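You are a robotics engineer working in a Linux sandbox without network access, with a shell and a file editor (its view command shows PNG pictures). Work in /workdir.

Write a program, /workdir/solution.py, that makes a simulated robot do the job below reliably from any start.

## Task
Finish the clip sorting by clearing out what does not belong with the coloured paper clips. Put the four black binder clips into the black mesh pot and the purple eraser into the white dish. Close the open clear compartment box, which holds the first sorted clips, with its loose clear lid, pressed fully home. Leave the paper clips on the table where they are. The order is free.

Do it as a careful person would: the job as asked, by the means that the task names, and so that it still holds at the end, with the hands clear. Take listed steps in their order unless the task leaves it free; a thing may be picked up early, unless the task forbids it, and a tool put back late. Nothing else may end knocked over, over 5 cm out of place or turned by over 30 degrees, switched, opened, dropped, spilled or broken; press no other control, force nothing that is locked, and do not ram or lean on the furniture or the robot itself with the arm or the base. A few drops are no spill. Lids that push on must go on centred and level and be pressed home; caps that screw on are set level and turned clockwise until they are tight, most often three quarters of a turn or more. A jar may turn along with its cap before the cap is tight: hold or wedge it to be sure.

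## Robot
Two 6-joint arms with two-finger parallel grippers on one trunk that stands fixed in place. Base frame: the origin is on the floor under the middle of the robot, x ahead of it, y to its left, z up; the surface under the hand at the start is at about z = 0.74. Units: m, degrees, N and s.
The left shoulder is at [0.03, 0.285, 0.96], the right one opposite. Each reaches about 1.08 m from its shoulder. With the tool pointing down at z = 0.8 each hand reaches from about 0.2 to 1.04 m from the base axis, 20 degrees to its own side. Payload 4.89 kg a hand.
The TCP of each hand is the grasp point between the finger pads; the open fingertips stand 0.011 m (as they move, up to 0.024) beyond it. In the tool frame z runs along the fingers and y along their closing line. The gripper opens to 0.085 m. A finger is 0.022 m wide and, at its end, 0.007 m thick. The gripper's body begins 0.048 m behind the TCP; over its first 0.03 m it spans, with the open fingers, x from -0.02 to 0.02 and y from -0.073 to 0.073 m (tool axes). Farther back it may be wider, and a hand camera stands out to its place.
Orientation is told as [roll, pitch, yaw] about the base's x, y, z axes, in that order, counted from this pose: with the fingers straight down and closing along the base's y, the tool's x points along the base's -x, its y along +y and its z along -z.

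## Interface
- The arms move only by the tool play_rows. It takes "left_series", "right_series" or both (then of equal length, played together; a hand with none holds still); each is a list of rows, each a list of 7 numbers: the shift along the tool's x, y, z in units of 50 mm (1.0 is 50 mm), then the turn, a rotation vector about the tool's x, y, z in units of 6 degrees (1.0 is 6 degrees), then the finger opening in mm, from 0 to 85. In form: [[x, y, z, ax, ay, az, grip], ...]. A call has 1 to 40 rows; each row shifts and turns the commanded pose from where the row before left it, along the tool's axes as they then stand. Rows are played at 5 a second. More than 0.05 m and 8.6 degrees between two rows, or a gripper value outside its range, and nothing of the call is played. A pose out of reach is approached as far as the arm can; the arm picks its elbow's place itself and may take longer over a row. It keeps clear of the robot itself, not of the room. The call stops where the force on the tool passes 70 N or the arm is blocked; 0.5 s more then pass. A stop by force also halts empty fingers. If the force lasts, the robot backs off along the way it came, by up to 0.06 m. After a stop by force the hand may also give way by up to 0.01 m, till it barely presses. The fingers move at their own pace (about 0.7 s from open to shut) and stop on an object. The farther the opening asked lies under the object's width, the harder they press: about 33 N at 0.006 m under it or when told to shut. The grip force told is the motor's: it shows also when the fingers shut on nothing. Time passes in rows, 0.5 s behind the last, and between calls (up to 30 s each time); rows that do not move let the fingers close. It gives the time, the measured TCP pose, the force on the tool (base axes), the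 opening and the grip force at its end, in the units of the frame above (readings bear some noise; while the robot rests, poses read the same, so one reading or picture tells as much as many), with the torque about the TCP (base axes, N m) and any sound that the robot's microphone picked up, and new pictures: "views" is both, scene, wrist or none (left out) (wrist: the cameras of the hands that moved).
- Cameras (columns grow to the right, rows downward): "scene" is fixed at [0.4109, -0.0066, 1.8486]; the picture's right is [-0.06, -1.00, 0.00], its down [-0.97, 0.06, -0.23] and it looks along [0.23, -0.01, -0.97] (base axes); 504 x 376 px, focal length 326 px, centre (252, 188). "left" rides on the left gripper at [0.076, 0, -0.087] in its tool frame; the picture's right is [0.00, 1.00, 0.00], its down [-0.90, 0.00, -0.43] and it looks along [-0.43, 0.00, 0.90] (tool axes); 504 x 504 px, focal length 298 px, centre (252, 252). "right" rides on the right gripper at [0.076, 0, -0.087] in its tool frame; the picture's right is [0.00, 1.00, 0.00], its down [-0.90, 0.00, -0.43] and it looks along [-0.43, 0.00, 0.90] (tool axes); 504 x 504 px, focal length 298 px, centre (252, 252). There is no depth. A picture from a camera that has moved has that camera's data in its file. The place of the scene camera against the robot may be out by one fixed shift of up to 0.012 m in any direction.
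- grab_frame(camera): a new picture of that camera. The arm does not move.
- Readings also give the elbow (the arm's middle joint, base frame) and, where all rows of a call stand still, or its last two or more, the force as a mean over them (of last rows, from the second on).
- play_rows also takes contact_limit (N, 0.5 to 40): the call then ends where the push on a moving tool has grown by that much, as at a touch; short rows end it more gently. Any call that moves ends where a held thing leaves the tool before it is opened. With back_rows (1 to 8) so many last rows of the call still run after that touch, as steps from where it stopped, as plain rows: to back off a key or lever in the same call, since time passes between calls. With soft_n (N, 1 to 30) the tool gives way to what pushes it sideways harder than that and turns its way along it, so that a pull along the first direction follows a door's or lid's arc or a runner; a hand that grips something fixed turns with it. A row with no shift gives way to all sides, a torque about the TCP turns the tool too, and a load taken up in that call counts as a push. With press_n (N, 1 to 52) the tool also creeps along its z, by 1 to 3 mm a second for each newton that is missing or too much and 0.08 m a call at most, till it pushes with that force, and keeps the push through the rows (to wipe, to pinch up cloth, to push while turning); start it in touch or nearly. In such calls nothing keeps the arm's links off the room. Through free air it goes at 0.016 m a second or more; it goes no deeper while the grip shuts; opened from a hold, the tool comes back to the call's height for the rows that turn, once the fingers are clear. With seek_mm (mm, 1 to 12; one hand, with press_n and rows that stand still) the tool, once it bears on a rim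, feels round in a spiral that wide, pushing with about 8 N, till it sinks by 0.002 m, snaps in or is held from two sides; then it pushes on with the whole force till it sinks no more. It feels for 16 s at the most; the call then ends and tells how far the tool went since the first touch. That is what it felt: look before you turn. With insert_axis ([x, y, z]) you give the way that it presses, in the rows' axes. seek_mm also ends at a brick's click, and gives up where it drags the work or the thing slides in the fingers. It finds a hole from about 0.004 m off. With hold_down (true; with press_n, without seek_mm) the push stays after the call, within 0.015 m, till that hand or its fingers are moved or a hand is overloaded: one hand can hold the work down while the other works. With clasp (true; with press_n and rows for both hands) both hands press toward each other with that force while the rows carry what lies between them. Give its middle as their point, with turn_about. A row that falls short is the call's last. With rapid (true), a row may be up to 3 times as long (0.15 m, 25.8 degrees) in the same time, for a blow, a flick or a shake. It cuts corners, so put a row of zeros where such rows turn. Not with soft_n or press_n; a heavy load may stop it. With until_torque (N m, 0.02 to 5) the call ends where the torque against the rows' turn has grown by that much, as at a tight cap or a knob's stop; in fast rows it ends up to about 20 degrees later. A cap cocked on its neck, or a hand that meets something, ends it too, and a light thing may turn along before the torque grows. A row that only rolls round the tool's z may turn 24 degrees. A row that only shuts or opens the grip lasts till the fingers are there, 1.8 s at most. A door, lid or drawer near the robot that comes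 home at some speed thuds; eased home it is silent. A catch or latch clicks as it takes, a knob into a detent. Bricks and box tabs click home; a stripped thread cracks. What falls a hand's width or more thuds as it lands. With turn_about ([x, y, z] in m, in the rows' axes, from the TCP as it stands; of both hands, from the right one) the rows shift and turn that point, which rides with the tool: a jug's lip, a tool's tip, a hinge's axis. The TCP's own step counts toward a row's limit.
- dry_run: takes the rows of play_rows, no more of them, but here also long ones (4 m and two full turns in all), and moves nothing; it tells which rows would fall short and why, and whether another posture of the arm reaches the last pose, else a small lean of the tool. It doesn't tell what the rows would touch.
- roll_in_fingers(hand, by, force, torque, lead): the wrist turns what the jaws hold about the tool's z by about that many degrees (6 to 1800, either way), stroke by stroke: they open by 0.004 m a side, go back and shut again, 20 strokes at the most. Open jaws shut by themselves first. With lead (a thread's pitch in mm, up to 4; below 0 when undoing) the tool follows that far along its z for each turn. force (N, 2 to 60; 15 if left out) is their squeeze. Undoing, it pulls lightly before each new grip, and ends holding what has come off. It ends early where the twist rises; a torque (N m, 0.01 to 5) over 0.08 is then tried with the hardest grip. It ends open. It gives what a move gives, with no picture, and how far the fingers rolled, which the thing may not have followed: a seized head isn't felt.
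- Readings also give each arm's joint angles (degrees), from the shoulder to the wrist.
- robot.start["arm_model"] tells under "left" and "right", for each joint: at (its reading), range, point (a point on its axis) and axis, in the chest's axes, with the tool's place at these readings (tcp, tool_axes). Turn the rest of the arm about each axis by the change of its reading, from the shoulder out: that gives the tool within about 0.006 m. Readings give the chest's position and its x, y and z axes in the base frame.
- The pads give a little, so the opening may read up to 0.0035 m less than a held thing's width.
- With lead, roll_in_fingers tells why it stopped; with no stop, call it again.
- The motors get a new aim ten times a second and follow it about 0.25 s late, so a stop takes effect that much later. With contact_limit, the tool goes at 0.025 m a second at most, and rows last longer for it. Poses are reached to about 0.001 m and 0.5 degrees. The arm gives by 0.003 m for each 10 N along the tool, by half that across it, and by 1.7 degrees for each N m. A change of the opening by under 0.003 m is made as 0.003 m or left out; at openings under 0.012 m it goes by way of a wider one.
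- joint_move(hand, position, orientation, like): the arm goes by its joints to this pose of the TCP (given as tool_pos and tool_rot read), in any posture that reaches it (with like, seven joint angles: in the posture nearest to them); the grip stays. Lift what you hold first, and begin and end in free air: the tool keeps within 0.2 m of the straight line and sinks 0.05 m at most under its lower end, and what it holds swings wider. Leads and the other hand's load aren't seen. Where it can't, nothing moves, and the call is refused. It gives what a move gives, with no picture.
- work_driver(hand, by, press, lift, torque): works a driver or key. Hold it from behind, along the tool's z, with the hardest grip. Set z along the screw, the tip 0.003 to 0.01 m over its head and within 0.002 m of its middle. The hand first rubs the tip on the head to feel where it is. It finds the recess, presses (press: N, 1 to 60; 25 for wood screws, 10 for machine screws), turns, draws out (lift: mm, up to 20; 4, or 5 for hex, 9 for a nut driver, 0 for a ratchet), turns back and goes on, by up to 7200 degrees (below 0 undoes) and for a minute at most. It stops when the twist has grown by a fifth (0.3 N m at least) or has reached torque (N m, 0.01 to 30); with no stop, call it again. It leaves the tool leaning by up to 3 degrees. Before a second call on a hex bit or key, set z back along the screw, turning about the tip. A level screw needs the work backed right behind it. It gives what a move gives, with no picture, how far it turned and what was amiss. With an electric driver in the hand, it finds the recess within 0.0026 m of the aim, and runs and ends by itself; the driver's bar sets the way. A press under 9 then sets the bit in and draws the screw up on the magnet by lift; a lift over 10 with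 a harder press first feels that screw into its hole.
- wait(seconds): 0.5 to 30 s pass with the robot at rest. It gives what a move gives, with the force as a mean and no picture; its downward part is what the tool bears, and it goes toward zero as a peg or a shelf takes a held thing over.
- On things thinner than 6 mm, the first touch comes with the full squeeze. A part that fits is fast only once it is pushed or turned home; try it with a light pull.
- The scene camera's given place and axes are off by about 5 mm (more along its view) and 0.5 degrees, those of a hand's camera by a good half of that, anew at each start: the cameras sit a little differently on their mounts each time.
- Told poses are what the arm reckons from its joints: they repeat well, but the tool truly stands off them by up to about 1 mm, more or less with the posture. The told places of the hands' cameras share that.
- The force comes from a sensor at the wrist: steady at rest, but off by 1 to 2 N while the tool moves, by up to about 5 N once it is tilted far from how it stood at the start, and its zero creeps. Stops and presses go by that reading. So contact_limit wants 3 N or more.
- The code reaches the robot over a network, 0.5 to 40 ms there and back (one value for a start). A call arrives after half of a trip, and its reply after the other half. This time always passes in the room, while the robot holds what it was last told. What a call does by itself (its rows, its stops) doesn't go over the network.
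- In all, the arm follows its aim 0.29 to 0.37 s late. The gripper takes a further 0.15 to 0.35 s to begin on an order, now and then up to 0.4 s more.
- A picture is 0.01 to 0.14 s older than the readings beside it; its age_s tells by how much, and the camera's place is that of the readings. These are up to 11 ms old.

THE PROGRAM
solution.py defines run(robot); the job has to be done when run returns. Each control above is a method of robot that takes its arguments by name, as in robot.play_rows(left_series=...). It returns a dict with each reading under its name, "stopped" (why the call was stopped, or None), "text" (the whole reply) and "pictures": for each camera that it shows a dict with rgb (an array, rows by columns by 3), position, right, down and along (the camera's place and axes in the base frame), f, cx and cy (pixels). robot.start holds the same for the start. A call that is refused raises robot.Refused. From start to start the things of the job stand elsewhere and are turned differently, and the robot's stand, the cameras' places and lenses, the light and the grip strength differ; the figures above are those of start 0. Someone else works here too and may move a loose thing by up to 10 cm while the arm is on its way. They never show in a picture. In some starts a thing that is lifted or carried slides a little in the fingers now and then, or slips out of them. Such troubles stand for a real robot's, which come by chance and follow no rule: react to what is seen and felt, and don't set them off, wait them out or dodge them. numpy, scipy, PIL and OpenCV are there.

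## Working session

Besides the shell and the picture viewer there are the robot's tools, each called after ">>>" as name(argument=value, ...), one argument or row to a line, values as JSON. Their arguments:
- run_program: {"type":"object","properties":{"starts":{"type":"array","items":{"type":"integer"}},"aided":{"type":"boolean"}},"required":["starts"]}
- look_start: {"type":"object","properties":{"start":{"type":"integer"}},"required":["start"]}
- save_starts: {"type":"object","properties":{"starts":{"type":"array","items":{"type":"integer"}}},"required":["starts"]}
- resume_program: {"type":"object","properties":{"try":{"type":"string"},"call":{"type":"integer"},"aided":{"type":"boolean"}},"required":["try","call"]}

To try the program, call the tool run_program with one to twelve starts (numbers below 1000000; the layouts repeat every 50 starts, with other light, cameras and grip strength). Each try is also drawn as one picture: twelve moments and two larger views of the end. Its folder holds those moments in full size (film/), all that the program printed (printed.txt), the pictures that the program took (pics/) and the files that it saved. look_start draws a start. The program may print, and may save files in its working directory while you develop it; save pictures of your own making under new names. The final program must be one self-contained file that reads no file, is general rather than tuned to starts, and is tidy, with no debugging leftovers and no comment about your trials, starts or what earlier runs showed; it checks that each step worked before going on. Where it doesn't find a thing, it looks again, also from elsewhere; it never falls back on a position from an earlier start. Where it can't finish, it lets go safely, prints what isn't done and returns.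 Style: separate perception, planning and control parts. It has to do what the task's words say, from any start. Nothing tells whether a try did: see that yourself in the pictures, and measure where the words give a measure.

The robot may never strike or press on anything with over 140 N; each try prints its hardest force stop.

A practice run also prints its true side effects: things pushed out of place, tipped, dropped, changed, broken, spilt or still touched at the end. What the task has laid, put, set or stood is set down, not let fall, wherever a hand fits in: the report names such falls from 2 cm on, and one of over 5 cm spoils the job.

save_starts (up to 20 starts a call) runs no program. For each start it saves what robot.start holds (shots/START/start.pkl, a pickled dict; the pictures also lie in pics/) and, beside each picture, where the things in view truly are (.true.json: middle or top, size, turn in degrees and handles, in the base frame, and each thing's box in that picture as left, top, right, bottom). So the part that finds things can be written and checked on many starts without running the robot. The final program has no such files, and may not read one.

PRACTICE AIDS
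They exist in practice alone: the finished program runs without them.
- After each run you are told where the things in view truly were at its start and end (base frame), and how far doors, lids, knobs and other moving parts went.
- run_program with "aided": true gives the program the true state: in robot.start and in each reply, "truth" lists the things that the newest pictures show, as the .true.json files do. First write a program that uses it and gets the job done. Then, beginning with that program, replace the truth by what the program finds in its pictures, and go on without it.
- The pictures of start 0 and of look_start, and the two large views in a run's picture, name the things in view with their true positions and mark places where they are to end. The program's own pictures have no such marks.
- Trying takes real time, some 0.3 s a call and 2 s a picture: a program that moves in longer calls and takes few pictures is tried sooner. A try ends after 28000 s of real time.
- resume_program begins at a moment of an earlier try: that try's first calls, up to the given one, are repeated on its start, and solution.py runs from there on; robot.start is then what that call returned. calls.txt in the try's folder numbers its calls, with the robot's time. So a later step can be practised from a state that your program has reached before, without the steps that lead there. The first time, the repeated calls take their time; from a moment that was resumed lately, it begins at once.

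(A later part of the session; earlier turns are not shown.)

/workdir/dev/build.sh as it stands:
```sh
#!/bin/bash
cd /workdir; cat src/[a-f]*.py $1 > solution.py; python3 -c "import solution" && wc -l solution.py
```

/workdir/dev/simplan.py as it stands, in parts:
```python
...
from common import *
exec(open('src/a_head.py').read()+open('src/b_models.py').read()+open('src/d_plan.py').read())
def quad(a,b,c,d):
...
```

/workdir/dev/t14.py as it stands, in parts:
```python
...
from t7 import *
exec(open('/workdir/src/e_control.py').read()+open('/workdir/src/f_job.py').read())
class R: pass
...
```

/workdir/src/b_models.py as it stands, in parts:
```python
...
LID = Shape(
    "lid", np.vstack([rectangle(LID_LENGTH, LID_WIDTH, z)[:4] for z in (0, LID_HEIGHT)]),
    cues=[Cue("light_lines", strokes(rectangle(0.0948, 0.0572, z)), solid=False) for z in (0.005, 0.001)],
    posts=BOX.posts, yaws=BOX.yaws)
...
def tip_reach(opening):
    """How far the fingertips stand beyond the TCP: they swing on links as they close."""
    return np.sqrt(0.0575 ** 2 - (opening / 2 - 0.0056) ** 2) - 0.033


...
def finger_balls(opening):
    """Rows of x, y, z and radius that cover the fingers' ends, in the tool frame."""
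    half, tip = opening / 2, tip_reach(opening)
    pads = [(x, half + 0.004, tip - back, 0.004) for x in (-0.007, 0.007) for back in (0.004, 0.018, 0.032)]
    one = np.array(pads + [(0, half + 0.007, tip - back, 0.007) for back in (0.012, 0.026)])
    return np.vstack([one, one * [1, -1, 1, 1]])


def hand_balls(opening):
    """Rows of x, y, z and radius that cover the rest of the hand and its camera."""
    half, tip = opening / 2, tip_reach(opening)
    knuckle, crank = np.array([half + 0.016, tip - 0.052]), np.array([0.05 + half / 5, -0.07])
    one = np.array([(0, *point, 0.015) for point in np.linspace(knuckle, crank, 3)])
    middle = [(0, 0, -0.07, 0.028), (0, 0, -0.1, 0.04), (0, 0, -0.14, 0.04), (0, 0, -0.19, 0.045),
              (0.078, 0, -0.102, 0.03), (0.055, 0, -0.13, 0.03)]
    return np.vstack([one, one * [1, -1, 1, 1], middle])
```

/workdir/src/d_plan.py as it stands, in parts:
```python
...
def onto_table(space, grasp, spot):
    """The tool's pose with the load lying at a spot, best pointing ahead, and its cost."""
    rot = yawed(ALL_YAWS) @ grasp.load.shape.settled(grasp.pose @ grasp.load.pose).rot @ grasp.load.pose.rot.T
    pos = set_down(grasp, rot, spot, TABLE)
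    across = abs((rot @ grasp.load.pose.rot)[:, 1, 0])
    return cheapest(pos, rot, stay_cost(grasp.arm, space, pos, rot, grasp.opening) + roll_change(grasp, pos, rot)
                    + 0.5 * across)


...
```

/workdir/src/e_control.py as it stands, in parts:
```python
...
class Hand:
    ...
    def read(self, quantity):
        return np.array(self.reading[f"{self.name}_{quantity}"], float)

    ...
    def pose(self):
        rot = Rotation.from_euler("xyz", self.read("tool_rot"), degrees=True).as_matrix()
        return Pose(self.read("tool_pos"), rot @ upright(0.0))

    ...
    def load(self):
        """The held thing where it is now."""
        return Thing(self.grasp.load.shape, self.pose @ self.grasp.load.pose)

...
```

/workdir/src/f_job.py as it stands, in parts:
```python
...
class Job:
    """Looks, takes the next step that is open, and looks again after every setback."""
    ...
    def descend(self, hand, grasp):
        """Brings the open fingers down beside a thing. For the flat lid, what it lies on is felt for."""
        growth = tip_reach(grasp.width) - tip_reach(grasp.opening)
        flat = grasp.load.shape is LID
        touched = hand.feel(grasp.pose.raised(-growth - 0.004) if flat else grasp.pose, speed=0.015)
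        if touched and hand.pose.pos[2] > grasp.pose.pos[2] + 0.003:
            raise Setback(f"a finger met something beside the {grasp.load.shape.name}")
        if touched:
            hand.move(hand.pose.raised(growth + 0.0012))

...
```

```bash
cd /workdir; grep -n "DROP" runs/019_start60/log.txt; wc -l runs/019_start60/log.txt; n=$(grep -n "DROP" runs/019_start60/log.txt | tail -1 | cut -d: -f1); sed -n "$n,\$p" runs/019_start60/log.txt | cut -c1-220 | head -120
```

```text
82:DROP 0.07 0.02
158:DROP 0.04 0.012
256:DROP 0.0 0.002
354:DROP 0.055 0.016
453:DROP 0.085 0.025
528:DROP 0.02 0.006
626:DROP 0.02 0.04
1441 runs/019_start60/log.txt
DROP 0.02 0.04
  #394 pic left
      truth compartment box [0.491, 0.103, 0.75] -90.0 0
      truth box lid [0.542, 0.06, 0.754] 87.0 22
SETBACK dropped
  #395 t858.2 l rows2  [0.5269, 0.0887, 0.864] [0.2, 0.5, -89.9] w0.0851 F[-0.9, -0.6, -1.2] M[0.08, -0.12, -0.02]  
  #396 t859.8 l rows5  [0.5269, 0.0889, 0.898] [0.1, 0.5, -89.9] w0.0851 F[-0.1, -0.1, -1.8] M[0.02, 0.0, -0.02]  
plan_path [[0.4, 0.36, 1.22]] 0.1s
  #397 t864.8 l rows21  [0.3985, 0.3588, 1.2204] [0.5, -0.3, 0.0] w0.0851 F[-0.5, -0.6, -1.1] M[0.08, -0.06, -0.01]  
  #398 pic left
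  #399 t866.6 l rows6  [0.5593, 0.3182, 1.2203] [0.4, -0.1, 0.3] w0.0851 F[-0.6, 0.3, -0.2] M[-0.04, -0.08, -0.01]  
  #400 pic left
  #401 t869.5 l rows11  [0.6502, 0.0689, 1.08] [0.2, 0.0, 0.1] w0.0851 F[-0.8, 0.2, -1.0] M[-0.04, -0.11, 0.0]  
  #402 pic left
  #403 t871.5 l rows6  [0.8192, 0.0504, 1.08] [0.1, -0.3, 0.2] w0.0851 F[-1.2, -0.7, -0.5] M[0.08, -0.17, -0.01]  
  #404 pic left
  #405 t872.7 l rows3  [0.8692, 0.0502, 1.0805] [0.2, -14.8, 0.2] w0.0851 F[-0.8, -1.4, -0.9] M[0.16, -0.11, 0.05]  
  #406 pic left
  #407 t877.2 l rows19  [0.75, 0.049, 1.0998] [-0.2, 0.0, 90.0] w0.0851 F[-0.5, 0.2, -1.1] M[-0.02, -0.06, 0.0]  
  #408 pic left
  #409 t884.6 l rows34  [0.5698, 0.0792, 0.979] [0.3, 0.2, -79.8] w0.0851 F[-0.8, -0.6, -1.0] M[0.1, -0.1, -0.02]  
  #410 pic left
  #411 t888.5 l rows16  [0.4603, 0.099, 1.0789] [0.0, -0.4, 0.3] w0.0851 F[-0.5, 0.2, -0.8] M[-0.02, -0.06, -0.01]  
  #412 pic left
plan_path [[0.34, 0.42, 1.2]] 0.2s
  #413 t891.9 l rows13  [0.3393, 0.4186, 1.1994] [0.2, 0.1, 0.0] w0.0851 F[-0.5, -0.2, -0.4] M[0.03, -0.06, -0.02]  
plan_path [[0.4, -0.36, 1.22]] 0.1s
  #414 t893.3 r rows3  [0.3994, -0.3593, 1.2208] [0.0, 0.2, -0.3] w0.0851 F[0.4, -0.1, 0.4] M[0.0, 0.02, -0.01]  
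  #415 pic right
  #416 t895.2 r rows6  [0.5595, -0.3199, 1.2203] [-0.2, -0.2, -0.1] w0.0851 F[0.2, 0.0, 0.2] M[-0.01, -0.01, 0.0]  
  #417 pic right
  #418 t898.0 r rows11  [0.6509, -0.0709, 1.0798] [-0.1, -0.1, -0.2] w0.0851 F[0.0, 0.4, 0.4] M[-0.06, -0.03, -0.01]  
  #419 pic right
  #420 t900.0 r rows6  [0.8198, -0.052, 1.0793] [0.0, -0.2, -0.2] w0.0851 F[0.0, 0.3, 0.5] M[-0.05, -0.05, 0.01]  
  #421 pic right
  #422 t901.3 r rows3  [0.8704, -0.0518, 1.0798] [0.0, -14.9, -0.3] w0.0851 F[0.5, 0.1, 0.8] M[-0.02, 0.05, 0.01]  
  #423 pic right
  #424 t905.7 r rows19  [0.7509, -0.0514, 1.1002] [0.2, -0.1, -90.3] w0.0851 F[0.4, 0.1, 0.1] M[-0.02, 0.03, 0.0]  
  #425 pic right
  #426 t913.2 r rows34  [0.571, -0.081, 0.9802] [0.1, -0.2, 79.8] w0.0851 F[0.0, 0.1, 0.6] M[-0.02, -0.03, 0.02]  
  #427 pic right
  #428 t917.0 r rows16  [0.4607, -0.1002, 1.0805] [0.1, -0.2, -0.1] w0.0851 F[0.4, 0.4, 0.5] M[-0.06, 0.03, 0.0]  
  #429 pic right
search pot [([0.54, -0.29], 0.88)] 1.2s
search box [([0.49, 0.1], 0.86), ([0.49, 0.07], 0.63)] 5.6s
search lid [([0.54, 0.06], 0.61)] 4.1s
lid_on_box lid 0.86 [0.5407, 0.0582, 0.7511] [87.7, 0.1, 22.0] 3.9s
STOCK 15s 
    pot 0.88 [0.5411, -0.2875, 0.74] [0.0, 0.0, 0.0] 
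    box 0.86 [0.4897, 0.099, 0.74] [90.4, 0.0, 0.0] 
    lid 0.86 [0.5407, 0.0582, 0.7511] [87.7, 0.1, 22.0] 
    alike [([0.93, 0.05], 0.6)] in dish False out 4
plan_pick lid 0.86 [0.5407, 0.0582, 0.7511] [87.7, 0.1, 22.0] -> side -1.0 w0.059 c0.0/6.2 axis[-0.37  0.01 -0.93] relay [0.64 0.08] slide None 0.3s
plan_path [[0.55, 0.06, 0.81]] 0.2s
  #430 t939.5 r rows19  [0.5497, 0.058, 0.8152] [22.1, 0.1, 87.5] w0.0851 F[-0.4, 0.2, 0.4] M[-0.05, -0.12, 0.01]  
  #431 pic right
      truth compartment box [0.491, 0.103, 0.75] -90.0 0
      truth binder clip [0.699, 0.041, 0.748] 34.0 0
      truth box lid [0.542, 0.06, 0.754] 87.0 22
find_again lid 0.88 [0.5417, 0.0584, 0.7511] [87.1, 0.1, 22.0] moved [1.  0.3 0. ] 0.1s
  #432 t940.8 r rows3  [0.5509, 0.058, 0.7955] [22.1, 0.1, 87.0] w0.0752 F[-0.6, 0.3, 0.4] M[-0.06, -0.13, 0.01]  
  #433 t944.4 r rows18 {'contact_limit': 4.0} [0.5507, 0.0579, 0.7684] [21.9, 0.0, 87.0] w0.0757 F[-0.2, 0.7, 2.9] M[-0.05, -0.18, 0.01] stopped in row 16 (right hand): the force on the tool changed by as much as was ask
  #434 t945.2 r rows1  [0.5504, 0.0581, 0.774] [22.1, 0.1, 87.0] w0.0752 F[-0.6, -0.1, -0.1] M[-0.01, -0.09, -0.03]  
  #435 t946.7 r rows2  [0.5508, 0.0578, 0.7747] [22.1, 0.0, 87.0] w0.0504 F[0.3, -0.1, 2.1] M[-0.01, -0.06, -0.01]  
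SETBACK the fingers missed the lid
  #436 t948.1 r rows2  [0.5507, 0.0579, 0.7736] [22.1, 0.0, 87.0] w0.0552 F[-0.7, -0.2, 0.0] M[0.02, -0.12, -0.02]  
  #437 t951.9 r rows16  [0.5508, 0.058, 0.8974] [22.1, 0.0, 87.0] w0.0552 F[-0.5, 0.2, -0.2] M[-0.03, -0.07, -0.01]  
plan_path [[0.34, -0.42, 1.2]] 0.2s
  #438 t959.0 r rows31  [0.3397, -0.419, 1.2008] [0.2, 0.3, 0.0] w0.0851 F[0.2, 0.5, 0.2] M[-0.09, 0.01, 0.0]  
plan_path [[0.4, 0.36, 1.22]] 0.2s
  #439 t960.4 l rows3  [0.3997, 0.3581, 1.219] [0.2, 0.3, 0.0] w0.0851 F[-1.4, 0.0, -0.9] M[0.0, -0.2, -0.01]  
  #440 pic left
  #441 t962.3 l rows6  [0.5595, 0.318, 1.2185] [0.2, 0.1, 0.1] w0.0851 F[-0.3, -0.3, -0.5] M[0.04, -0.03, -0.01]  
  #442 pic left
  #443 t964.7 l rows9  [0.5788, 0.0986, 1.0776] [0.3, 0.0, -0.3] w0.0851 F[-0.9, -0.8, -0.7] M[0.12, -0.12, 0.0]  
  #444 pic left
  #445 t966.6 l rows6  [0.7503, 0.0811, 1.0795] [-0.1, 0.0, 0.2] w0.0851 F[-1.0, 0.4, -0.3] M[-0.07, -0.13, -0.02]  
  #446 pic left
  #447 t967.8 l rows3  [0.8004, 0.0814, 1.0801] [-0.1, -14.9, 0.2] w0.0851 F[-1.1, -0.5, -0.1] M[0.04, -0.14, 0.03]  
  #448 pic left
  #449 t972.2 l rows19  [0.6806, 0.0806, 1.0997] [0.1, -0.1, 90.4] w0.0851 F[-0.5, 0.1, -1.0] M[-0.01, -0.06, 0.0]  
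  #450 pic left
  #451 t979.7 l rows34  [0.4999, 0.11, 0.9797] [-0.2, -0.1, -79.6] w0.0851 F[-1.0, 0.2, -1.4] M[-0.01, -0.14, 0.0]  
  #452 pic left
  #453 t983.5 l rows16  [0.3902, 0.1291, 1.0801] [-0.2, 0.1, 0.4] w0.0851 F[-1.1, 0.3, -1.0] M[-0.02, -0.14, -0.01]  
  #454 pic left
plan_path [[0.34, 0.42, 1.2]] 0.2s
  #455 t986.6 l rows11  [0.3389, 0.419, 1.1999] [-0.2, 0.1, 0.4] w0.0851 F[-0.7, 0.6, -1.8] M[-0.07, -0.1, -0.01]  
plan_path [[0.4, -0.36, 1.22]] 0.2s
  #456 t988.0 r rows3  [0.3996, -0.3591, 1.2207] [-0.2, 0.0, -0.1] w0.0851 F[0.3, -0.2, 0.8] M[0.03, 0.01, 0.01]  
  #457 pic right
  #458 t989.8 r rows6  [0.5603, -0.3196, 1.2202] [-0.4, 0.4, 0.1] w0.0851 F[0.2, 0.0, 0.6] M[0.0, 0.01, 0.01]  
  #459 pic right
  #460 t992.3 r rows9  [0.58, -0.0993, 1.0801] [-0.2, 0.3, 0.0] w0.0851 F[0.2, -0.2, 0.7] M[0.04, 0.01, -0.01]  
  #461 pic right
  #462 t994.1 r rows6  [0.7496, -0.0801, 1.0792] [-0.2, 0.4, 0.0] w0.0851 F[-0.1, 0.0, 0.7] M[-0.01, -0.05, 0.0]  
  #463 pic right
  #464 t995.4 r rows3  [0.7999, -0.0802, 1.0794] [-0.1, -14.6, 0.0] w0.0851 F[0.1, 0.2, 0.8] M[-0.01, 0.02, 0.0]  
  #465 pic right
  #466 t999.8 r rows19  [0.6804, -0.0794, 1.0997] [0.0, -0.1, -90.0] w0.0851 F[0.5, 0.0, 0.7] M[0.01, 0.04, 0.01]  
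  #467 pic right
  #468 t1007.2 r rows34  [0.4999, -0.1099, 0.9797] [0.1, -0.1, 80.0] w0.0851 F[0.5, 0.1, 0.6] M[-0.01, 0.06, 0.01]  
  #469 pic right
  #470 t1011.1 r rows16  [0.3908, -0.1293, 1.0804] [0.1, 0.0, 0.2] w0.0851 F[0.6, 0.2, 0.6] M[-0.01, 0.06, -0.01]  
  #471 pic right
search pot [([0.54, -0.29], 0.88)] 1.2s
search box [([0.49, 0.1], 0.85), ([0.49, 0.13], 0.61)] 5.7s
search lid [] 4.1s
lid_on_box lid 0.85 [0.5398, 0.0589, 0.75] [87.1, 0.4, 21.5] 4.0s
STOCK 15s 
    pot 0.88 [0.5407, -0.2869, 0.74] [0.0, 0.0, 0.0] 
    box 0.85 [0.4895, 0.0988, 0.74] [90.5, 0.0, 0.0] 
    lid 0.85 [0.5398, 0.0589, 0.75] [87.1, 0.4, 21.5] 
    alike [([0.93, 0.05], 0.6)] in dish False out 4
plan_pick lid 0.85 [0.5398, 0.0589, 0.75] [87.1, 0.4, 21.5] -> side -1.0 w0.059 c0.0/6.2 axis[-0.37  0.01 -0.93] relay [0.64 0.08] slide None 0.3s
plan_path [[0.55, 0.06, 0.81]] 0.2s
  #472 t1033.9 r rows19  [0.5477, 0.0586, 0.8133] [21.6, 0.7, 87.0] w0.0851 F[-0.4, -0.2, 0.3] M[0.0, -0.1, -0.02]  
  #473 pic right
      truth compartment box [0.49, 0.104, 0.75] -90.0 0
      truth binder clip [0.699, 0.041, 0.748] 34.0 0
```

```bash
cd /workdir; cat dev/x_resume.py; grep -n "^ *39[3-6]" runs/019_start60/calls.txt | cut -c1-200; grep -n "DROP" -A4 runs/019_start64/log.txt | tail -6 | cut -c1-200; grep -c "" runs/019_start64/log.txt; grep -n "SETBACK" runs/019_start6[04]/log.txt | grep -v dropped; grep "truth box lid" runs/019_start60/log.txt | tail -3;  grep "truth box lid" runs/019_start64/log.txt | tail -3
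```

```text
_init=Job.__init__
def _init2(s,r):
    _init(s,r);s.lid_home=True;s.clips_out=1;s.lookalikes=[]
Job.__init__=_init2
393:393 857.2 s play_rows
394:394 857.2 s grab_frame
395:395 858.2 s play_rows
396:396 859.8 s play_rows
--
675:DROP 0.02 0.04
676-  #407 pic left
677-      truth compartment box [0.443, 0.154, 0.75] -90.0 0
678-      truth binder clip [0.571, 0.076, 0.748] -178.0 0
679-      truth box lid [0.488, 0.11, 0.754] -101.0 21
1497
runs/019_start60/log.txt:690:SETBACK the fingers missed the lid
runs/019_start60/log.txt:752:SETBACK the fingers missed the lid
runs/019_start60/log.txt:814:SETBACK the fingers missed the lid
runs/019_start60/log.txt:876:SETBACK the fingers missed the lid
runs/019_start60/log.txt:940:SETBACK the fingers missed the lid
runs/019_start60/log.txt:1003:SETBACK the fingers missed the lid
runs/019_start60/log.txt:1063:SETBACK the fingers missed the lid
runs/019_start60/log.txt:1127:SETBACK the fingers missed the lid
runs/019_start60/log.txt:1189:SETBACK the fingers missed the lid
runs/019_start60/log.txt:1250:SETBACK the fingers missed the lid
runs/019_start60/log.txt:1314:SETBACK the fingers missed the lid
runs/019_start60/log.txt:1376:SETBACK the fingers missed the lid
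runs/019_start60/log.txt:1437:SETBACK the fingers missed the lid
runs/019_start64/log.txt:742:SETBACK the fingers missed the lid
runs/019_start64/log.txt:805:SETBACK the fingers missed the lid
runs/019_start64/log.txt:867:SETBACK the fingers missed the lid
runs/019_start64/log.txt:930:SETBACK the fingers missed the lid
runs/019_start64/log.txt:993:SETBACK the fingers missed the lid
runs/019_start64/log.txt:1055:SETBACK the fingers missed the lid
runs/019_start64/log.txt:1118:SETBACK the fingers missed the lid
runs/019_start64/log.txt:1181:SETBACK the fingers missed the lid
runs/019_start64/log.txt:1243:SETBACK the fingers missed the lid
runs/019_start64/log.txt:1307:SETBACK the fingers missed the lid
runs/019_start64/log.txt:1369:SETBACK the fingers missed the lid
runs/019_start64/log.txt:1431:SETBACK the fingers missed the lid
runs/019_start64/log.txt:1493:SETBACK the fingers missed the lid
      truth box lid [0.524, 0.062, 0.754] 86.0 21
      truth box lid [0.523, 0.062, 0.754] 86.0 22
      truth box lid [0.522, 0.062, 0.754] 86.0 21
      truth box lid [0.476, 0.113, 0.754] -101.0 22
      truth box lid [0.474, 0.113, 0.754] -101.0 21
      truth box lid [0.472, 0.114, 0.754] -101.0 21
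```

```bash
cd /workdir; python3 - <<'E'
import re
p='src/b_models.py';s=open(p).read()
s=s.replace('''def hand_balls(opening):''','''def tips_depth(rot, opening):
    """How far the lowest point of the fingers lies under the TCP."""
    balls = finger_balls(opening)
    return (balls[:, 3] - balls[:, :3] @ rot[2]).max()


def hand_balls(opening):''')
open(p,'w').write(s)
p='src/f_job.py';s=open(p).read()
s=s.replace("growth = tip_reach(grasp.width) - tip_reach(grasp.opening)","growth = tips_depth(grasp.pose.rot, grasp.width) - tips_depth(grasp.pose.rot, grasp.opening)")
open(p,'w').write(s)
E
cat > dev/x_lidonly.py <<'E'

Job.clip_into_pot=Job.eraser_into_dish=lambda s,t:s.space.things.remove(t)
_cb=Job.close_box
class _End(Exception): pass
def _cb2(s,l):
    _cb(s,l); raise _End
Job.close_box=_cb2
_run3=run
def run(robot):
    try:_run3(robot)
    except _End: print('lid done')
E
dev/build.sh "dev/trace.py dev/x_lidonly.py"
```

```text
1687 solution.py
```

>>> resume_program(
  try="019_start60",
  call=396,
  aided=true,
)

```text
start 60: the program ran to its end; ended at 1029 s after 69 calls; force stops 0; side effects: none; picture: runs/020_start60/film.png
truly, at the start (base frame, m): compartment box middle [0.49, 0.103, 0.75], turned -90.0 degrees; binder clip middle [0.882, -0.069, 0.748], turned 145.0 degrees; pen pot middle [0.541, -0.285, 0.789], turned -130.0 degrees; binder clip middle [0.785, -0.027, 0.748], turned -31.0 degrees; binder clip middle [0.865, 0.248, 0.748], turned -2.0 degrees; binder clip middle [0.699, 0.041, 0.748], turned 34.0 degrees; eraser middle [0.784, 0.269, 0.746], turned 72.0 degrees; weighing dish middle [1.078, -0.227, 0.752], turned 0.0 degrees; paper clip middle [0.503, 0.13, 0.743], turned -90.0 degrees; paper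 clip middle [0.477, 0.131, 0.743], turned -90.0 degrees; paper clip middle [0.503, 0.069, 0.743], turned -90.0 degrees; paper clip middle [0.477, 0.069, 0.743], turned -90.0 degrees; box lid middle [0.54, -0.06, 0.743], turned -90.0 degrees; power key middle [0.718, -0.245, 0.757], slid to -0.0 (shut 0.0, open 0.002); tare key middle [0.718, -0.325, 0.757], slid to -0.0 (shut 0.0, open 0.002); counting scale middle [0.76, -0.285, 0.751], turned -90.0 degrees
truly, at the end (base frame, m): compartment box middle [0.496, 0.099, 0.75], turned -89.0 degrees; binder clip middle [0.882, -0.069, 0.748], turned 145.0 degrees; pen pot middle [0.541, -0.285, 0.789], turned -130.0 degrees; binder clip middle [0.785, -0.027, 0.748], turned -31.0 degrees; binder clip middle [0.865, 0.248, 0.748], turned -2.0 degrees; binder clip middle [0.699, 0.041, 0.748], turned 34.0 degrees; eraser middle [0.784, 0.269, 0.746], turned 72.0 degrees; weighing dish middle [1.078, -0.227, 0.752], turned 0.0 degrees; box lid middle [0.496, 0.096, 0.76], turned 91.0 degrees; paper clip middle [0.483, 0.065, 0.743], turned -90.0 degrees; paper clip middle [0.51, 0.065, 0.743], turned -89.0 degrees; paper clip middle [0.483, 0.126, 0.743], turned -89.0 degrees; paper clip middle [0.51, 0.127, 0.743], turned -89.0 degrees; power key middle [0.718, -0.245, 0.757], slid to -0.0 (shut 0.0, open 0.002)
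truly, parts that move: power key slides from 0 (shut) to 2 (open) mm: -0 at the start, -0 to -0 on the way, -0 at the end; tare key slides from 0 (shut) to 2 (open) mm: -0 at the start, -0 to -0 on the way, -0 at the end; blue-edged board turns from 4 (shut) to -50 (open) degrees: 0 at the start, 0 to 0 on the way, 0 at the end
lid done
```

```bash
cd /workdir; grep -v "pic \|truth\|plan_path" runs/020_start60/log.txt | cut -c1-230 | tail -52
```

```text
eraser_lies_in False 0.0s
search eraser [([0.78, 0.27], 0.98), ([0.78, 0.25], 0.72)] 3.2s
search lid [] 4.3s
lid_on_box lid 0.82 [0.5403, 0.0585, 0.7506] [87.5, 0.5, 21.8] 3.8s
search binder clip [([0.89, -0.06], 0.9), ([0.71, 0.03], 0.88), ([0.78, -0.04], 0.87), ([0.86, 0.23], 0.83), ([0.93, 0.05], 0.63), ([0.91, 0.1], 0.6)] 20.4s
STOCK 39s 
    pot 0.88 [0.5405, -0.2872, 0.74] [0.0, 0.0, 0.0] 
    dish 0.99 [1.0792, -0.2311, 0.74] [0.0, 0.0, 0.0] 
    box 0.87 [0.4897, 0.0993, 0.74] [89.9, 0.0, 0.0] 
    eraser 0.98 [0.7838, 0.267, 0.746] [72.3, 0.0, 0.0] 
    lid 0.82 [0.5403, 0.0585, 0.7506] [87.5, 0.5, 21.8] 
    binder clip 0.90 [0.8914, -0.0593, 0.7469] [-124.0, 8.0, 0.0] 
    binder clip 0.88 [0.7075, 0.0264, 0.7469] [123.8, 8.0, 0.0] 
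    binder clip 0.87 [0.7768, -0.043, 0.7469] [58.0, 8.0, -0.0] 
    binder clip 0.83 [0.8649, 0.2304, 0.7469] [88.3, 8.0, 0.0] 
    alike [([0.93, 0.05], 0.63), ([0.91, 0.1], 0.6)] in dish False out 4
plan_pick lid 0.82 [0.5403, 0.0585, 0.7506] [87.5, 0.5, 21.8] -> side -1.0 w0.059 c0.0/6.2 axis[-0.37  0.01 -0.93] relay [0.64 0.12] slide None 0.8s
  #37 t959.9 r rows20  [0.5489, 0.0582, 0.814] [21.7, 0.5, 87.6] w0.0851 F[-0.7, 0.4, 0.3] M[-0.09, -0.14, 0.02]  
find_again lid 0.87 [0.5413, 0.0588, 0.7506] [86.9, 0.5, 21.8] moved [1.  0.3 0. ] 0.0s
  #39 t961.2 r rows3  [0.5496, 0.0582, 0.7953] [21.7, 0.5, 87.1] w0.0752 F[-0.2, -0.2, 0.6] M[0.01, -0.09, 0.0]  
  #40 t964.8 r rows16 {'contact_limit': 4.0} [0.5505, 0.0581, 0.768] [21.4, 0.4, 87.1] w0.0757 F[-0.5, 0.5, 2.7] M[0.0, -0.19, 0.0] stopped in row 16 (right hand): the force on the tool changed by as much as was asked; the 
  #41 t965.6 r rows1  [0.55, 0.0579, 0.77] [21.6, 0.5, 87.1] w0.0752 F[-0.2, 0.4, 0.4] M[-0.07, -0.07, 0.01]  
  #42 t967.9 r rows2  [0.5501, 0.0579, 0.7705] [21.7, 0.5, 87.1] w0.0592 F[-0.4, 0.6, 0.5] M[-0.09, -0.08, 0.01]  
  #43 t969.7 r rows6  [0.55, 0.0577, 0.8151] [22.1, 0.6, 87.1] w0.0592 F[-0.4, 0.4, 0.4] M[-0.06, -0.11, 0.0]  
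find_in_hand lid 0.92 [0.5425, 0.0585, 0.7952] [85.4, -0.5, 22.3] slid [-0.1 -1.5  0. ] [-0.  -1.6  1. ] 0.1s
  #45 t974.3 r rows18  [0.6402, 0.12, 0.8055] [-0.1, 1.9, 4.1] w0.0592 F[0.2, -0.1, 0.3] M[0.01, 0.0, 0.0]  
  #46 t977.6 r rows15 {'contact_limit': 4.0} [0.6403, 0.1206, 0.7621] [-0.1, 1.9, 4.1] w0.0592 F[0.2, 0.5, 0.9] M[-0.03, -0.05, 0.01] stopped in row 14 (right hand): the force on the tool changed by as much as was asked; the 
  #47 t979.1 r rows2  [0.6404, 0.1206, 0.762] [-0.2, 2.4, 4.1] w0.0719 F[0.1, 0.2, 0.7] M[-0.02, -0.01, 0.0]  
  #48 t980.9 r rows6  [0.64, 0.1207, 0.8064] [-0.2, 2.7, 3.6] w0.0719 F[0.4, 0.3, 0.1] M[-0.05, 0.03, 0.0]  
plan_pick lid 0.00 [0.6403, 0.1201, 0.74] [2.9, 0.0, 0.0] -> side 1.0 w0.059 c0.0/3.0 axis[ 0.  0. -1.] relay None slide None 0.3s
  #49 t987.0 r rows25  [0.3399, -0.4184, 1.203] [-0.1, 0.2, -0.2] w0.0847 F[0.0, 0.1, 0.1] M[-0.01, -0.01, 0.01]  
  #50 t991.9 l rows20  [0.6422, 0.1187, 0.8049] [0.2, -0.4, 2.6] w0.0851 F[-0.9, 0.0, -0.6] M[-0.01, -0.11, 0.0]  
find_again lid 0.94 [0.64, 0.12, 0.74] [3.2, 0.0, 0.0] moved [-0.2 -0.1  0. ] 0.1s
  #52 t993.2 l rows3  [0.6423, 0.119, 0.786] [0.2, -0.4, 2.6] w0.0752 F[-0.4, 0.3, -0.4] M[-0.03, -0.05, -0.02]  
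  #53 t994.0 l rows1  [0.6397, 0.12, 0.7867] [-0.4, 0.0, 3.5] w0.0752 F[-1.5, -0.9, -0.4] M[0.13, -0.21, -0.01]  
  #54 t998.2 l rows18 {'contact_limit': 4.0} [0.6399, 0.1198, 0.7548] [-0.3, 0.0, 3.5] w0.0752 F[-1.0, 0.7, 0.0] M[-0.03, -0.13, -0.01] stopped in row 18 (left hand): the force on the tool changed by as much as was asked; the  
  #55 t999.0 l rows1  [0.6399, 0.1196, 0.7602] [-0.4, 0.0, 3.5] w0.0752 F[-1.0, -0.2, -1.7] M[0.03, -0.15, 0.0]  
  #56 t1001.3 l rows2  [0.6399, 0.1196, 0.7603] [-0.4, 0.0, 3.5] w0.0587 F[-1.2, 0.2, -1.3] M[-0.03, -0.17, -0.02]  
  #57 t1003.1 l rows6  [0.6397, 0.1197, 0.805] [-0.4, 0.0, 3.5] w0.0587 F[-0.6, 0.1, -1.0] M[-0.02, -0.09, -0.01]  
find_in_hand lid 0.89 [0.6405, 0.1192, 0.7855] [3.6, -0.4, 0.0] slid [-0.6 -0.9 -0.7] [-0.  -0.4 -0.4] 0.1s
  #59 t1008.8 l rows24  [0.4889, 0.0983, 0.8041] [-0.5, 0.2, 89.8] w0.0587 F[-0.4, 0.6, -1.4] M[-0.07, -0.05, -0.01]  
find_in_hand lid 0.87 [0.4893, 0.0991, 0.7844] [89.6, -0.3, -0.1] slid [-0.1  0.1  0.2] [-0.  -0.   0.3] 0.1s
find_again box 0.88 [0.4907, 0.1004, 0.74] [90.7, 0.0, 0.0] moved [1.  1.1 0. ] 0.1s
  #61 t1010.0 l rows2  [0.4859, 0.103, 0.7896] [-5.9, 3.2, 90.6] w0.0587 F[-0.7, -0.5, -0.1] M[0.06, -0.1, 0.02]  
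  #62 t1013.6 l rows22 {'contact_limit': 3} [0.4855, 0.103, 0.7814] [-5.8, 3.1, 90.5] w0.0587 F[-1.4, -0.7, 0.8] M[0.09, -0.19, 0.02] stopped in row 15 (left hand): the force on the tool changed by as much as was asked; the  
  #63 t1016.2 l rows10  [0.49, 0.0988, 0.7825] [-5.9, 3.6, 90.5] w0.0587 F[-1.6, -0.4, -0.7] M[0.05, -0.22, 0.01]  
  #64 t1020.8 l rows20 {'contact_limit': 4.0} [0.4949, 0.0954, 0.7786] [-0.7, 0.6, 91.1] w0.0587 F[-1.3, 0.0, 0.9] M[0.05, -0.2, -0.01]  
  #65 t1022.2 l rows7 {'contact_limit': 3} [0.4949, 0.0954, 0.7786] [-0.7, 0.6, 91.1] w0.0587 F[-0.8, -0.3, 0.5] M[0.07, -0.13, 0.0] stopped in row 4 (left hand): the force on the tool changed by as much as was asked; the c 
  #66 t1024.0 l rows6 {'press_n': 23} [0.4958, 0.0947, 0.7767] [-0.6, 0.3, 91.2] w0.0587 F[-4.6, 1.0, 23.5] M[0.38, 0.14, 0.01]  ['heard: snap']
  #67 t1026.5 l rows2  [0.4957, 0.0948, 0.7772] [-0.5, 0.2, 91.2] w0.0748 F[-1.1, -0.6, -1.0] M[0.08, -0.17, -0.01]  
  #68 t1028.3 l rows6  [0.4957, 0.0957, 0.8129] [-0.6, 0.7, 91.2] w0.0748 F[-1.0, -0.2, -1.3] M[0.03, -0.15, -0.02]  
  #69 t1029.3 l rows2  [0.4948, 0.0945, 0.8214] [-0.5, 0.2, 91.2] w0.0748 F[-1.0, 0.2, -1.2] M[-0.02, -0.13, -0.01]  
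```

View /workdir/runs/020_start60/film.png

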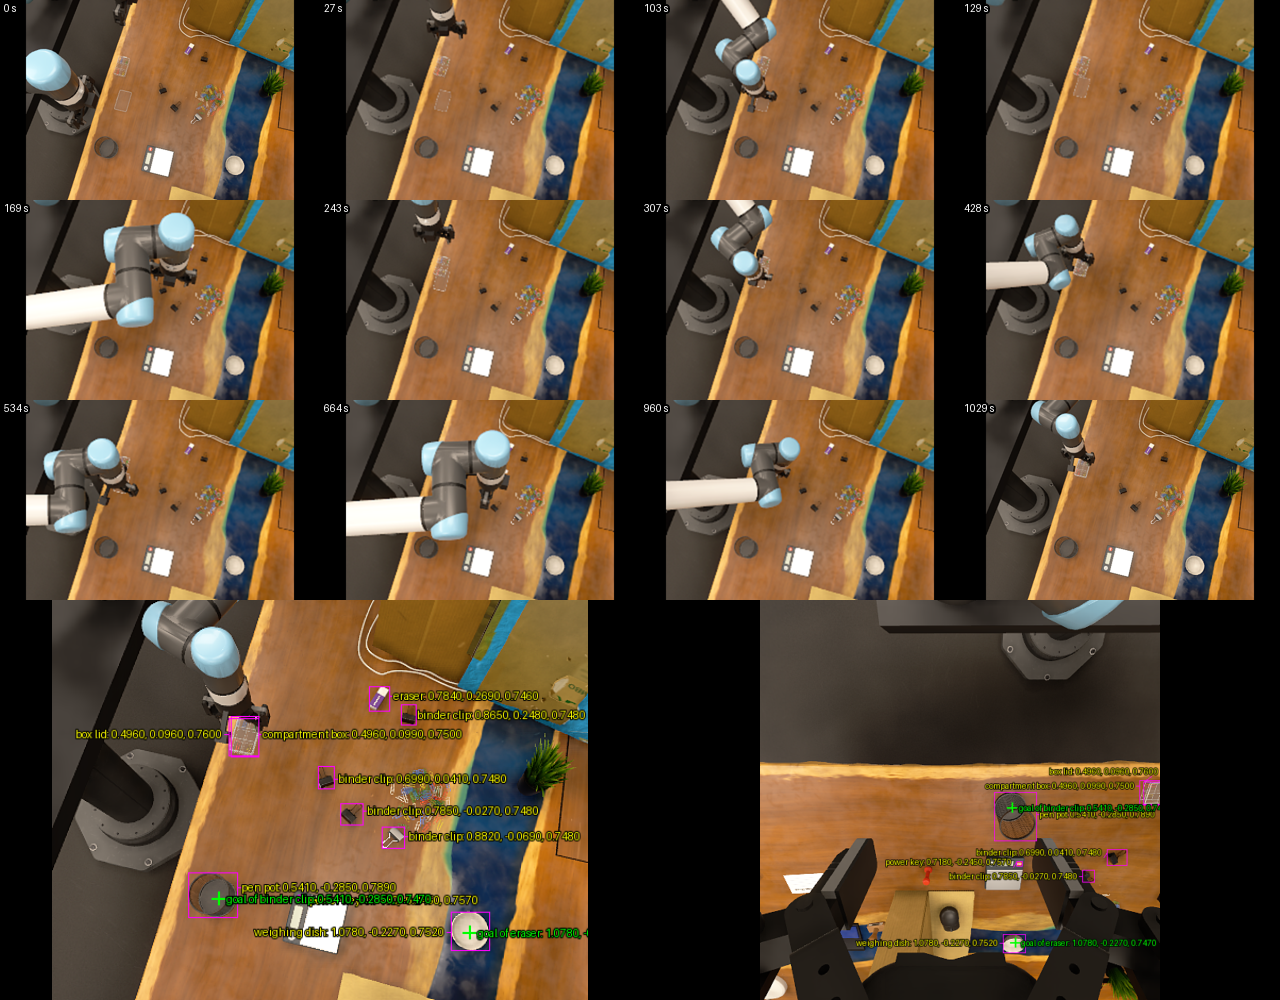

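```bash
cd /workdir; python3 - <<'E'
p='src/d_plan.py';s=open(p).read()
s=s.replace('''    """The tool's pose with the load lying at a spot, best pointing ahead, and its cost."""''','''    """The tool's pose with the load lying at a spot, and its cost. Small things are best left pointing ahead."""''')
s=s.replace("    across = abs((rot @ grasp.load.pose.rot)[:, 1, 0])\n","    across = abs((rot @ grasp.load.pose.rot)[:, 1, 0]) * (grasp.load.shape is not LID)\n")
open(p,'w').write(s)
E
dev/build.sh dev/trace.py
```

```text
1676 solution.py
```

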